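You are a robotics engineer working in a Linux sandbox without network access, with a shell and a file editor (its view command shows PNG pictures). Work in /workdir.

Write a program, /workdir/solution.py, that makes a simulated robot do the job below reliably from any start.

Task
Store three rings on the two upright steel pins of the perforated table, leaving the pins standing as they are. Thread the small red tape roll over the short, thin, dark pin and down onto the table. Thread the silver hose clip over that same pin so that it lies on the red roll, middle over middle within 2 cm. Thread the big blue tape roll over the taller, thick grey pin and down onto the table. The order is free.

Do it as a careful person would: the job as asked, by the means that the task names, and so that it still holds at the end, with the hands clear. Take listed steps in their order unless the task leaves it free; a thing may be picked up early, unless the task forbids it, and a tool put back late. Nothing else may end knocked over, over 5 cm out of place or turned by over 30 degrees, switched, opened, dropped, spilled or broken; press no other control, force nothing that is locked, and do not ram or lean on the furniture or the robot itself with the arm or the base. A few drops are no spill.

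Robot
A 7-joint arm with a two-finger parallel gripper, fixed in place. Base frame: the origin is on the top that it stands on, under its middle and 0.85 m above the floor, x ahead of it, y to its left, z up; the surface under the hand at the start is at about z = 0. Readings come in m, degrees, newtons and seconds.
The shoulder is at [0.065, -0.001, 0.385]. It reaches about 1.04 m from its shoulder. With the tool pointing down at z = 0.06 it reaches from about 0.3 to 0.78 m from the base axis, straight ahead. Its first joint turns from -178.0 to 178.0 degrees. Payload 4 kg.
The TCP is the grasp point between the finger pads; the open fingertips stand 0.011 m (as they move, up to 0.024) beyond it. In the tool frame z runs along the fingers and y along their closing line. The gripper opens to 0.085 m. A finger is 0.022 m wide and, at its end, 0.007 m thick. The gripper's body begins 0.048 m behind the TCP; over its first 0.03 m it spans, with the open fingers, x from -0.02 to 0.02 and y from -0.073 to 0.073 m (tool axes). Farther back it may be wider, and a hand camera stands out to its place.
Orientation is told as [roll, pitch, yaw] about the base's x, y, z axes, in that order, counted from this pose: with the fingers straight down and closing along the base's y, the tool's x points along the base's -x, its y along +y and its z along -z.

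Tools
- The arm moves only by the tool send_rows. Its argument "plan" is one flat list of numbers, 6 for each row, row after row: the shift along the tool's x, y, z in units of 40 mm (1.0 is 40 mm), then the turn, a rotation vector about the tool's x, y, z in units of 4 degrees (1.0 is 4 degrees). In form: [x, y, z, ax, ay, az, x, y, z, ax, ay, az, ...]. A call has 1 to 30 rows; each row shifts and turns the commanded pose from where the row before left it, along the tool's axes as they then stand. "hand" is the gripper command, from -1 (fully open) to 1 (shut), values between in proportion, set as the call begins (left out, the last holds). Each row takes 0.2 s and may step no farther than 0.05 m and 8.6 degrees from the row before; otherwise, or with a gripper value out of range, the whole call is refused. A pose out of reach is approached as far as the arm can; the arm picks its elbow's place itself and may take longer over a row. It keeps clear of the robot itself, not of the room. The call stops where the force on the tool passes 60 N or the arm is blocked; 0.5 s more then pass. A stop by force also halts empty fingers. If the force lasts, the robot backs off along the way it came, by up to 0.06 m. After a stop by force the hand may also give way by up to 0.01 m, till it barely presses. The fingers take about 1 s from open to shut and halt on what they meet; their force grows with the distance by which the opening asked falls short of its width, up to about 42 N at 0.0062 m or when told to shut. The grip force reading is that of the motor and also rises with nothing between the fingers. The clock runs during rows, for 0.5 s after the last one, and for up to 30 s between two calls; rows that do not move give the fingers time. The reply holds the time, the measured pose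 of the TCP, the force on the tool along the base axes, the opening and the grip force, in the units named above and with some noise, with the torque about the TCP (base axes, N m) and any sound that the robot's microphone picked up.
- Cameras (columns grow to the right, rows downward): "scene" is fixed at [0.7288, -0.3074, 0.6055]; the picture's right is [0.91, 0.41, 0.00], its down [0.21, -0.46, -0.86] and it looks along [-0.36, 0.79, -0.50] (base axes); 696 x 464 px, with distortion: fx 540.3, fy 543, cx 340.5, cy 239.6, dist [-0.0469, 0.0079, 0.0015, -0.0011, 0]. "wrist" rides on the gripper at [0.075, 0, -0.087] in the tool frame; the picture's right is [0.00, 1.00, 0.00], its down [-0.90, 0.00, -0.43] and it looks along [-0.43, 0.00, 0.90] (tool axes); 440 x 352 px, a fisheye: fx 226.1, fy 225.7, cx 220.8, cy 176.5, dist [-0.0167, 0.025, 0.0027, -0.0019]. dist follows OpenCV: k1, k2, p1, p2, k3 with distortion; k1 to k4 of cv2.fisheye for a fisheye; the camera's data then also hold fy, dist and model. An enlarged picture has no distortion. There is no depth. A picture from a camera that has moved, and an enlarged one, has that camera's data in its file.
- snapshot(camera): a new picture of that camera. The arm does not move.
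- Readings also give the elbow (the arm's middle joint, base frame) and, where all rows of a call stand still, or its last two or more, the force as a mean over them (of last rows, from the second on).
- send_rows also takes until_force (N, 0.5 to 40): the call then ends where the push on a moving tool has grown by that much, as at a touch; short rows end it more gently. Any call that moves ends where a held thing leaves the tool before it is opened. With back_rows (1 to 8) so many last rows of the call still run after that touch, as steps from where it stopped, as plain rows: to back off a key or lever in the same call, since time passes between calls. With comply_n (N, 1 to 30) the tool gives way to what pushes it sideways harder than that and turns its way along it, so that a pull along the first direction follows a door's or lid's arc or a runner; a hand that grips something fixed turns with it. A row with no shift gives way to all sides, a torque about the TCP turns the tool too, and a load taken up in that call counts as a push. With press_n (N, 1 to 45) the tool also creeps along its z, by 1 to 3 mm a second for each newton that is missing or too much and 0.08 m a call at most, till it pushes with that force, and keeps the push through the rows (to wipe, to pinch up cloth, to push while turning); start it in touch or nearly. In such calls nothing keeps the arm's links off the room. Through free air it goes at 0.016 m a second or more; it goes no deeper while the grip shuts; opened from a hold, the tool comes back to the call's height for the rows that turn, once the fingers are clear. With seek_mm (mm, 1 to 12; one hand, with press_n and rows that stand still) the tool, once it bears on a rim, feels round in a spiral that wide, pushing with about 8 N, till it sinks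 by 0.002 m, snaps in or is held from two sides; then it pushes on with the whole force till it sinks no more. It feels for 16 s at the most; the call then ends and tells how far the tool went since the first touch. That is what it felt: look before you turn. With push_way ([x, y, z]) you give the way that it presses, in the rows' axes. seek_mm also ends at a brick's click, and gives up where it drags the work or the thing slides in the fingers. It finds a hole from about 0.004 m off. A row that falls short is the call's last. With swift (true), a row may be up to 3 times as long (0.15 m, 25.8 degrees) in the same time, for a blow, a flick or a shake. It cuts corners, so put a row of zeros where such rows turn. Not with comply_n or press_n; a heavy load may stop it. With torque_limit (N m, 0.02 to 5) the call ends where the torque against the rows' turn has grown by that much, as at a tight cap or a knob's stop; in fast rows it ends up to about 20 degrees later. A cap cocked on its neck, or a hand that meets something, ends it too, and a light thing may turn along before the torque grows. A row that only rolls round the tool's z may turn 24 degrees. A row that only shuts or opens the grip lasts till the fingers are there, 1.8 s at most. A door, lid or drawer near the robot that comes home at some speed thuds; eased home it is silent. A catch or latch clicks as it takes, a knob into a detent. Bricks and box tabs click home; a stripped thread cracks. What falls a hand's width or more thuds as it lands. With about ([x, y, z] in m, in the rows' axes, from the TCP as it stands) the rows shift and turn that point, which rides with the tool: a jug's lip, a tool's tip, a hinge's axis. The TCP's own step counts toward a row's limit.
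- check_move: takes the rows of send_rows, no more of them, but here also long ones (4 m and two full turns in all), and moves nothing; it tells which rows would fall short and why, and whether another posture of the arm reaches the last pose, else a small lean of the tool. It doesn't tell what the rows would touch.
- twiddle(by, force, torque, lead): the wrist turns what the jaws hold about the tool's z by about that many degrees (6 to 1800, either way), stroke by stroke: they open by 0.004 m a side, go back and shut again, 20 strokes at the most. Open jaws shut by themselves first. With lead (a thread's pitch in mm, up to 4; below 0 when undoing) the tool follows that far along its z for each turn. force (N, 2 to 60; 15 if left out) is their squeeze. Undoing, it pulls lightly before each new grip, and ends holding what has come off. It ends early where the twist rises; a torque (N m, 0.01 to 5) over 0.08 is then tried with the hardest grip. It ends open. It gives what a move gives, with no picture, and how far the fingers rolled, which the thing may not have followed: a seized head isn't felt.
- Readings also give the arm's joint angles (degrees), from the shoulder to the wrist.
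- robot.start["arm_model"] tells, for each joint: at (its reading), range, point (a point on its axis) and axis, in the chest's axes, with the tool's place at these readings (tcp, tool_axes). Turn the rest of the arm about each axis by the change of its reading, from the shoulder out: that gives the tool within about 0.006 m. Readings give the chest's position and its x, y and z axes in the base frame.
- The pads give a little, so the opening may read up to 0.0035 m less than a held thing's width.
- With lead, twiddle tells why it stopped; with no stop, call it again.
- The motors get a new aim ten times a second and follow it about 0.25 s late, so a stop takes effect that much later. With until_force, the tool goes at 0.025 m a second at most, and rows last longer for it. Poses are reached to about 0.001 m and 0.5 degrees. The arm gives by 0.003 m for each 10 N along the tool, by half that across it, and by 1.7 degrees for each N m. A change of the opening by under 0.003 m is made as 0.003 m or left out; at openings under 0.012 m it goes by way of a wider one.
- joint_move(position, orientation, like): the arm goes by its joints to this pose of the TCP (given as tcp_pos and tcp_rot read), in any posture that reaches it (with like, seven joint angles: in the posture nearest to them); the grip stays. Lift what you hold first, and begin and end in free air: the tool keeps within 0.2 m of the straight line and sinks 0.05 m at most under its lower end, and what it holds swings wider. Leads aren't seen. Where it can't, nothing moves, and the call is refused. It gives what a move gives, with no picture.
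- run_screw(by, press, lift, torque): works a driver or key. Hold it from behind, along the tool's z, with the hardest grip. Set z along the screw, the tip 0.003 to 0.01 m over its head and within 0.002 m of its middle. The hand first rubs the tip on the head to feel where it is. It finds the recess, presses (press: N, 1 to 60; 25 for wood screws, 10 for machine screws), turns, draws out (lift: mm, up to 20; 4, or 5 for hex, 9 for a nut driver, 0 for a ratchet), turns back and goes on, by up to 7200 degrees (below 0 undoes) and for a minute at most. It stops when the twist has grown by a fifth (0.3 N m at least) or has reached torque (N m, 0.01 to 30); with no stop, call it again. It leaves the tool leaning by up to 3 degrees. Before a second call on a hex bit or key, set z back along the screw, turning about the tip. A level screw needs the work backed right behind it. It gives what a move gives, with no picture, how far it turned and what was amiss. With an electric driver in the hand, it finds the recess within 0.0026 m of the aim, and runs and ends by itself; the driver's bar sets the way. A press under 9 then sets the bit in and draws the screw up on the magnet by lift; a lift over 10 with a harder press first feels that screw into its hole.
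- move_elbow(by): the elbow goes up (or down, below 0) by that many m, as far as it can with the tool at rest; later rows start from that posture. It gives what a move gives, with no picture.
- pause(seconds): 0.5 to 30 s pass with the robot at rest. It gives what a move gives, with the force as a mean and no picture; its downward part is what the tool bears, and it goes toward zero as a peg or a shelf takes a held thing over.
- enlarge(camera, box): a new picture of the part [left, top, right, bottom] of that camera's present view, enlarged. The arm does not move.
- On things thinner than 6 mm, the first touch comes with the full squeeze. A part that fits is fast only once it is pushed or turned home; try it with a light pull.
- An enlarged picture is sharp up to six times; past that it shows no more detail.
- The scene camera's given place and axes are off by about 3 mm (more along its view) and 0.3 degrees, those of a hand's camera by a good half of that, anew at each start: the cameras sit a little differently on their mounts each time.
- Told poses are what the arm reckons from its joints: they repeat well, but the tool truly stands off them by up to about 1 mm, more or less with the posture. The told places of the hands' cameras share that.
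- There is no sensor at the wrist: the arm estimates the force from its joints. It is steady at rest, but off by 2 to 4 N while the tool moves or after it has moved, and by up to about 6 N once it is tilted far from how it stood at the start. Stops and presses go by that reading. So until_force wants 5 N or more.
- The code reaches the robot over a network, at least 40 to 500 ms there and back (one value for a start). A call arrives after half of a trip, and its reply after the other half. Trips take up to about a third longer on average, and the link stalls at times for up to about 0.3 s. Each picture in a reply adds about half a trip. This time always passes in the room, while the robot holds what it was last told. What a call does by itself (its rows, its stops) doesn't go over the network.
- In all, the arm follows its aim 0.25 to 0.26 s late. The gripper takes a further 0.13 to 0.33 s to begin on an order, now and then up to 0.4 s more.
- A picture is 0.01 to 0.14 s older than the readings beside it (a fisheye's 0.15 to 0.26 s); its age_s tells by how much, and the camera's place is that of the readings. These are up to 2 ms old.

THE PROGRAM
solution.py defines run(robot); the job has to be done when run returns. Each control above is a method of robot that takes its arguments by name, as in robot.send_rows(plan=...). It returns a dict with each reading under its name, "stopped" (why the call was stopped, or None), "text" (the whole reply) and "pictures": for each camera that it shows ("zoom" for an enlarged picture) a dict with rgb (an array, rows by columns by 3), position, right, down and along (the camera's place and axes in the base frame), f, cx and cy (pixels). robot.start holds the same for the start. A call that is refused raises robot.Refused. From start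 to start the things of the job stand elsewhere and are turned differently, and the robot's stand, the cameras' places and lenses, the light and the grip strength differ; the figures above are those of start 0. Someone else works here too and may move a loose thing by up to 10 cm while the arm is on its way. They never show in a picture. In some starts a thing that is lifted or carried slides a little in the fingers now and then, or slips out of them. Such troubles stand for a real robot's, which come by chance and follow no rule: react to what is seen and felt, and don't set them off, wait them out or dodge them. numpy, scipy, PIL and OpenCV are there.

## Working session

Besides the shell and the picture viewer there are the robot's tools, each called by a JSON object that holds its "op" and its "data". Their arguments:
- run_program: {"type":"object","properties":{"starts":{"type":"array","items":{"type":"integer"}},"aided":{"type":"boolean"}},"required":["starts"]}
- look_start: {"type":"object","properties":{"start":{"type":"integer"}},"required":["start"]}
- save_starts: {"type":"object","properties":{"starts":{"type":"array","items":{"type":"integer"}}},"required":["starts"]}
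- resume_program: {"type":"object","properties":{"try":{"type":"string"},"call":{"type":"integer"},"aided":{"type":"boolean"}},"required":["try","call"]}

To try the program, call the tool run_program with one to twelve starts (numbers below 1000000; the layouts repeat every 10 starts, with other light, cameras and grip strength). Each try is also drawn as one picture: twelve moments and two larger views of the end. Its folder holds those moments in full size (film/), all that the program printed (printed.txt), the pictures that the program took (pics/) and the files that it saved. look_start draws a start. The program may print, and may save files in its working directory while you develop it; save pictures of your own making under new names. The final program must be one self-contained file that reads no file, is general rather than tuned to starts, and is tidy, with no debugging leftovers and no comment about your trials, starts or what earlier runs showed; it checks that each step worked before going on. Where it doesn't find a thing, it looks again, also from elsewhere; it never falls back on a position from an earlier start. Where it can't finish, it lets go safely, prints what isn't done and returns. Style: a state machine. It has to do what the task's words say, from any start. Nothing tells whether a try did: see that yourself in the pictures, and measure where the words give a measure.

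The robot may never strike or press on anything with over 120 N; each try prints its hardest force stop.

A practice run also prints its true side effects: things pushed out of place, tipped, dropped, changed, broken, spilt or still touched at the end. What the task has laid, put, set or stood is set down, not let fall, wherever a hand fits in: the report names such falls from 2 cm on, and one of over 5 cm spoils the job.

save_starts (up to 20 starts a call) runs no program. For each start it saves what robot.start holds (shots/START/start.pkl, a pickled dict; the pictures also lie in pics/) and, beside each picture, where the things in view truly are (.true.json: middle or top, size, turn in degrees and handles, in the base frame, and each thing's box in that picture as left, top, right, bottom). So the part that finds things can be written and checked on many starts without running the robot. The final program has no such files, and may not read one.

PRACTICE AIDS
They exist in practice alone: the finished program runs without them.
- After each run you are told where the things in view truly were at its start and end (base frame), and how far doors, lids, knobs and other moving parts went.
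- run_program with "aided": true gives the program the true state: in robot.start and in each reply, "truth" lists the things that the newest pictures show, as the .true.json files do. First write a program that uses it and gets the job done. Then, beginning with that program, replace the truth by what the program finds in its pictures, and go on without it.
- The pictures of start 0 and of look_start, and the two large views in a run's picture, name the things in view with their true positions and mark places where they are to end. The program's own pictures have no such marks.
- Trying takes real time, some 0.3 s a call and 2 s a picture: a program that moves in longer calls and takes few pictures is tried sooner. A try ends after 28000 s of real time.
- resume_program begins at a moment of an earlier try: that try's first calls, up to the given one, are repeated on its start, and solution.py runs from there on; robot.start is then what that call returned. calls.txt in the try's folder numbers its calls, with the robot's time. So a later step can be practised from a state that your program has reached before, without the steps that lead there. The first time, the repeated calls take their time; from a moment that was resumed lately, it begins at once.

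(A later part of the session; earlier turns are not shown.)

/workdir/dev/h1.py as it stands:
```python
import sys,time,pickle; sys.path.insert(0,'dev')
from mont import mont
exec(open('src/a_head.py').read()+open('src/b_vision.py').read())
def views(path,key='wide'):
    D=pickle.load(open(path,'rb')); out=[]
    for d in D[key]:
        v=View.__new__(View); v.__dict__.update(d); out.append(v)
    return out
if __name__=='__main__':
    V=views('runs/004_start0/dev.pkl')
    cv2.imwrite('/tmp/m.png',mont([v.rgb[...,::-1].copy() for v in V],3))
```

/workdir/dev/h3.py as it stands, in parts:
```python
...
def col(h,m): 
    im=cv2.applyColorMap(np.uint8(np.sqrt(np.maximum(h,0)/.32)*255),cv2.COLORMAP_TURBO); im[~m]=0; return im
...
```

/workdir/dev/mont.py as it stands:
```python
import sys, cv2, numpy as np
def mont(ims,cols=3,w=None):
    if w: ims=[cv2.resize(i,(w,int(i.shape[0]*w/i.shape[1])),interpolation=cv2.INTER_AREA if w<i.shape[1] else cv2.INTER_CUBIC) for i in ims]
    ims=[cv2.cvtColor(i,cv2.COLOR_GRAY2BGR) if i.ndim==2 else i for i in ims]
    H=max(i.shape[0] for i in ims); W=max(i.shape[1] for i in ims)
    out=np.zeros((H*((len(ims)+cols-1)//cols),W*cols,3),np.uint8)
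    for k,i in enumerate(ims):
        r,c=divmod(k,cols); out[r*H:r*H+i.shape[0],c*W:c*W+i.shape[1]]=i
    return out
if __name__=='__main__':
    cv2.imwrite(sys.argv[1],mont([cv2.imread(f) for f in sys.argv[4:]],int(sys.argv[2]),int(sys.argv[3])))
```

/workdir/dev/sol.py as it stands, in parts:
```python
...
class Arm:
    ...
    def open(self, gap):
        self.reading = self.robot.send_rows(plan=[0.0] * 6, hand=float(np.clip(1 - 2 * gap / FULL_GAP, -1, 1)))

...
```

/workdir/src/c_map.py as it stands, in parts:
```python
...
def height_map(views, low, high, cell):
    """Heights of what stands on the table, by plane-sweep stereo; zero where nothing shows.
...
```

{"op": "run_program", "data": {"starts": [11,12,13,14,16,18], "aided": true}}

```text
start 11: the program ran to its end; ended at 34 s after 31 calls; force stops 0; side effects: none; picture: runs/007_start11/film.png
truly, at the start (base frame, m): insulating tape middle [0.594, 0.356, 0.01], turned -49.0 degrees; short stop pin middle [0.5, 0.4, 0.005], turned 90.0 degrees; hose clip middle [0.48, 0.566, 0.006], turned 169.0 degrees; masking tape middle [0.609, 0.61, 0.013], turned 144.0 degrees; long stop pin middle [0.35, 0.55, 0.023], turned 90.0 degrees; grey metal block middle [0.315, 0.166, 0.144], turned 90.0 degrees; touch sensor switch middle [0.196, 0.614, 0.072], slid to 0.0 (shut 0.0, open 0.012); worn copper nozzle middle [0.091, 0.543, 0.04], turned -59.0 degrees; laser cladding head middle [0.214, 0.617, 0.042], turned -59.0 degrees; flange nut middle [0.05, 0.25, 0.052], turned 90.0 degrees; strap clamp middle [0.041, 0.248, 0.014], turned 102.0 degrees
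truly, at the end (base frame, m): insulating tape middle [0.594, 0.356, 0.01], turned -49.0 degrees; short stop pin middle [0.5, 0.4, 0.005], turned 90.0 degrees; hose clip middle [0.48, 0.566, 0.006], turned 169.0 degrees; masking tape middle [0.609, 0.61, 0.013], turned 144.0 degrees; long stop pin middle [0.35, 0.55, 0.023], turned 90.0 degrees; grey metal block middle [0.315, 0.166, 0.144], turned 90.0 degrees; touch sensor switch middle [0.196, 0.614, 0.072], slid to 0.0 (shut 0.0, open 0.012); laser cladding head middle [0.214, 0.617, 0.042], turned -59.0 degrees; worn copper nozzle middle [0.091, 0.543, 0.04], turned -59.0 degrees; flange nut middle [0.05, 0.25, 0.052], turned 90.0 degrees; fibre dust cap middle [0.309, 0.676, 0.04], turned -59.0 degrees; steel base plate middle [0.284, 0.169, 0.01], turned 90.0 degrees; strap clamp middle [0.041, 0.248, 0.014], turned 102.0 degrees
truly, parts that move: touch sensor switch slides from 0 (shut) to 12 (open) mm: 0 at the start, 0 to 0 on the way, 0 at the end

start 12: the program ran to its end; ended at 38 s after 30 calls; force stops 0; side effects: none; picture: runs/007_start12/film.png
truly, at the start (base frame, m): insulating tape middle [0.588, 0.427, 0.01], turned -147.0 degrees; short stop pin middle [0.5, 0.4, 0.005], turned 90.0 degrees; hose clip middle [0.442, 0.601, 0.006], turned 180.0 degrees; masking tape middle [0.672, 0.287, 0.013], turned -15.0 degrees; long stop pin middle [0.35, 0.55, 0.023], turned 90.0 degrees; worn copper nozzle middle [0.091, 0.543, 0.04], turned -59.0 degrees; touch sensor switch middle [0.196, 0.614, 0.072], slid to 0.0 (shut 0.0, open 0.012); flange nut middle [0.05, 0.25, 0.052], turned 90.0 degrees; laser cladding head middle [0.214, 0.617, 0.042], turned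 -59.0 degrees; strap clamp middle [0.041, 0.248, 0.014], turned 102.0 degrees; fibre dust cap middle [0.309, 0.676, 0.04], turned -59.0 degrees; grey metal block middle [0.315, 0.166, 0.144], turned 90.0 degrees
truly, at the end (base frame, m): insulating tape middle [0.588, 0.427, 0.01], turned -147.0 degrees; short stop pin middle [0.5, 0.4, 0.005], turned 90.0 degrees; hose clip middle [0.442, 0.601, 0.006], turned 180.0 degrees; masking tape middle [0.672, 0.287, 0.013], turned -15.0 degrees; long stop pin middle [0.35, 0.55, 0.023], turned 90.0 degrees; grey metal block middle [0.315, 0.166, 0.144], turned 90.0 degrees; touch sensor switch middle [0.196, 0.614, 0.072], slid to 0.0 (shut 0.0, open 0.012); laser cladding head middle [0.214, 0.617, 0.042], turned -59.0 degrees; worn copper nozzle middle [0.091, 0.543, 0.04], turned -59.0 degrees; flange nut middle [0.05, 0.25, 0.052], turned 90.0 degrees; fibre dust cap middle [0.309, 0.676, 0.04], turned -59.0 degrees; steel base plate middle [0.284, 0.169, 0.01], turned 90.0 degrees; strap clamp middle [0.041, 0.248, 0.014], turned 102.0 degrees
truly, parts that move: touch sensor switch slides from 0 (shut) to 12 (open) mm: 0 at the start, 0 to 0 on the way, 0 at the end

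start 13: the program ran to its end; ended at 39 s after 31 calls; force stops 0; side effects: none; picture: runs/007_start13/film.png
truly, at the start (base frame, m): insulating tape middle [0.57, 0.09, 0.01], turned 174.0 degrees; short stop pin middle [0.5, 0.4, 0.005], turned 90.0 degrees; hose clip middle [0.556, 0.641, 0.006], turned 148.0 degrees; masking tape middle [0.64, 0.466, 0.013], turned -158.0 degrees; long stop pin middle [0.35, 0.55, 0.023], turned 90.0 degrees; grey metal block middle [0.315, 0.166, 0.144], turned 90.0 degrees; nozzle tray middle [0.59, -0.16, 0.007], turned 92.0 degrees; new copper nozzle middle [0.591, -0.205, 0.033], turned 90.0 degrees; steel base plate middle [0.284, 0.169, 0.01], turned 90.0 degrees; dusting brush middle [0.422, -0.268, 0.008], turned -180.0 degrees
truly, at the end (base frame, m): insulating tape middle [0.57, 0.09, 0.01], turned 174.0 degrees; short stop pin middle [0.5, 0.4, 0.005], turned 90.0 degrees; hose clip middle [0.556, 0.641, 0.006], turned 148.0 degrees; masking tape middle [0.64, 0.466, 0.013], turned -158.0 degrees; long stop pin middle [0.35, 0.55, 0.023], turned 90.0 degrees; grey metal block middle [0.315, 0.166, 0.144], turned 90.0 degrees; touch sensor switch middle [0.196, 0.614, 0.072], slid to 0.0 (shut 0.0, open 0.012); laser cladding head middle [0.214, 0.617, 0.042], turned -59.0 degrees; worn copper nozzle middle [0.091, 0.543, 0.04], turned -59.0 degrees; flange nut middle [0.05, 0.25, 0.052], turned 90.0 degrees; fibre dust cap middle [0.309, 0.676, 0.04], turned -59.0 degrees; steel base plate middle [0.284, 0.169, 0.01], turned 90.0 degrees; strap clamp middle [0.041, 0.248, 0.014], turned 102.0 degrees
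truly, parts that move: touch sensor switch slides from 0 (shut) to 12 (open) mm: 0 at the start, 0 to 0 on the way, 0 at the end

start 14: the program ran to its end; ended at 34 s after 31 calls; force stops 0; side effects: none; picture: runs/007_start14/film.png
truly, at the start (base frame, m): insulating tape middle [0.558, 0.159, 0.01], turned 93.0 degrees; short stop pin middle [0.5, 0.4, 0.005], turned 90.0 degrees; hose clip middle [0.539, 0.663, 0.006], turned -37.0 degrees; masking tape middle [0.664, 0.422, 0.013], turned -48.0 degrees; long stop pin middle [0.35, 0.55, 0.023], turned 90.0 degrees; grey metal block middle [0.316, 0.166, 0.144], turned 90.0 degrees; touch sensor switch middle [0.196, 0.614, 0.072], slid to 0.0 (shut 0.0, open 0.012); worn copper nozzle middle [0.091, 0.543, 0.04], turned -59.0 degrees; flange nut middle [0.05, 0.25, 0.052], turned 90.0 degrees; laser cladding head middle [0.214, 0.617, 0.042], turned -59.0 degrees; steel base plate middle [0.284, 0.169, 0.01], turned 90.0 degrees; strap clamp middle [0.041, 0.248, 0.014], turned 102.0 degrees; fibre dust cap middle [0.309, 0.676, 0.04], turned -59.0 degrees
truly, at the end (base frame, m): insulating tape middle [0.558, 0.159, 0.01], turned 93.0 degrees; short stop pin middle [0.5, 0.4, 0.005], turned 90.0 degrees; hose clip middle [0.539, 0.663, 0.006], turned -37.0 degrees; masking tape middle [0.664, 0.422, 0.013], turned -48.0 degrees; long stop pin middle [0.35, 0.55, 0.023], turned 90.0 degrees; grey metal block middle [0.316, 0.166, 0.144], turned 90.0 degrees; touch sensor switch middle [0.196, 0.614, 0.072], slid to 0.0 (shut 0.0, open 0.012); laser cladding head middle [0.214, 0.617, 0.042], turned -59.0 degrees; worn copper nozzle middle [0.091, 0.543, 0.04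], turned -59.0 degrees; flange nut middle [0.05, 0.25, 0.052], turned 90.0 degrees; fibre dust cap middle [0.309, 0.676, 0.04], turned -59.0 degrees; steel base plate middle [0.284, 0.169, 0.01], turned 90.0 degrees; strap clamp middle [0.041, 0.248, 0.014], turned 102.0 degrees
truly, parts that move: touch sensor switch slides from 0 (shut) to 12 (open) mm: 0 at the start, 0 to 0 on the way, 0 at the end

start 16: the program ran to its end; ended at 45 s after 31 calls; force stops 0; side effects: none; picture: runs/007_start16/film.png
truly, at the start (base frame, m): insulating tape middle [0.564, 0.199, 0.01], turned 109.0 degrees; short stop pin middle [0.5, 0.4, 0.005], turned 90.0 degrees; hose clip middle [0.572, 0.413, 0.006], turned -175.0 degrees; masking tape middle [0.513, 0.572, 0.013], turned -103.0 degrees; long stop pin middle [0.35, 0.55, 0.023], turned 90.0 degrees; grey metal block middle [0.315, 0.166, 0.144], turned 90.0 degrees; steel base plate middle [0.284, 0.169, 0.01], turned 90.0 degrees; flange nut middle [0.05, 0.25, 0.052], turned 90.0 degrees; strap clamp middle [0.041, 0.248, 0.014], turned 102.0 degrees; touch sensor switch middle [0.196, 0.614, 0.072], slid to 0.0 (shut 0.0, open 0.012)
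truly, at the end (base frame, m): insulating tape middle [0.564, 0.199, 0.01], turned 109.0 degrees; short stop pin middle [0.5, 0.4, 0.005], turned 90.0 degrees; hose clip middle [0.572, 0.413, 0.006], turned -175.0 degrees; masking tape middle [0.513, 0.572, 0.013], turned -103.0 degrees; long stop pin middle [0.35, 0.55, 0.023], turned 90.0 degrees; grey metal block middle [0.315, 0.166, 0.144], turned 90.0 degrees; touch sensor switch middle [0.196, 0.614, 0.072], slid to 0.0 (shut 0.0, open 0.012); laser cladding head middle [0.214, 0.617, 0.042], turned -59.0 degrees; worn copper nozzle middle [0.091, 0.543, 0.04], turned -59.0 degrees; flange nut middle [0.05, 0.25, 0.052], turned 90.0 degrees; fibre dust cap middle [0.309, 0.676, 0.04], turned -59.0 degrees; steel base plate middle [0.284, 0.169, 0.01], turned 90.0 degrees; strap clamp middle [0.041, 0.248, 0.014], turned 102.0 degrees
truly, parts that move: touch sensor switch slides from 0 (shut) to 12 (open) mm: 0 at the start, 0 to 0 on the way, 0 at the end

start 18: the program ran to its end; ended at 35 s after 31 calls; force stops 0; side effects: none; picture: runs/007_start18/film.png
truly, at the start (base frame, m): insulating tape middle [0.56, 0.091, 0.01], turned -87.0 degrees; short stop pin middle [0.5, 0.4, 0.005], turned 90.0 degrees; hose clip middle [0.502, 0.46, 0.006], turned 131.0 degrees; masking tape middle [0.655, 0.478, 0.013], turned -170.0 degrees; long stop pin middle [0.35, 0.55, 0.023], turned 90.0 degrees; grey metal block middle [0.315, 0.166, 0.144], turned 90.0 degrees; steel base plate middle [0.284, 0.169, 0.01], turned 90.0 degrees
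truly, at the end (base frame, m): insulating tape middle [0.56, 0.091, 0.01], turned -87.0 degrees; short stop pin middle [0.5, 0.4, 0.005], turned 90.0 degrees; hose clip middle [0.502, 0.46, 0.006], turned 131.0 degrees; masking tape middle [0.655, 0.478, 0.013], turned -170.0 degrees; long stop pin middle [0.35, 0.55, 0.023], turned 90.0 degrees; grey metal block middle [0.315, 0.166, 0.144], turned 90.0 degrees; touch sensor switch middle [0.196, 0.614, 0.072], slid to 0.0 (shut 0.0, open 0.012); laser cladding head middle [0.214, 0.617, 0.042], turned -59.0 degrees; worn copper nozzle middle [0.091, 0.543, 0.04], turned -59.0 degrees; flange nut middle [0.05, 0.25, 0.052], turned 90.0 degrees; fibre dust cap middle [0.309, 0.676, 0.04], turned -59.0 degrees; steel base plate middle [0.284, 0.169, 0.01], turned 90.0 degrees; strap clamp middle [0.041, 0.248, 0.014], turned 102.0 degrees
truly, parts that move: touch sensor switch slides from 0 (shut) to 12 (open) mm: 0 at the start, 0 to 0 on the way, 0 at the end
```

```bash
cd /workdir; cat > dev/h5.py <<'EOF'
import sys; sys.path.insert(0,'dev')
from h1 import *
from h3 import col
exec(open('src/c_map.py').read())
ims=[]
for s in (11,12,13,14,16,18):
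    V=views(f'runs/007_start{s}/dev.pkl')
    t=time.time()
    M=height_map(V,np.array([-0.1,-0.4]),np.array([0.95,0.9]),0.005)
    print(time.time()-t)
    im=cv2.resize(col(M,M>0),None,fx=2,fy=2,interpolation=0)
    cv2.rectangle(im,(int((.085+.4)*400),int((.289+.1)*400)),(int((.2475+.4)*400),int((.341+.1)*400)),(255,255,255),1)
    ims+=[im]
cv2.imwrite('/tmp/m.png',mont(ims,3))
EOF
python3 dev/h5.py
```

```text
10.04866099357605
12.832133769989014
8.657445192337036
8.0084707736969
8.312486410140991
8.217343807220459
```

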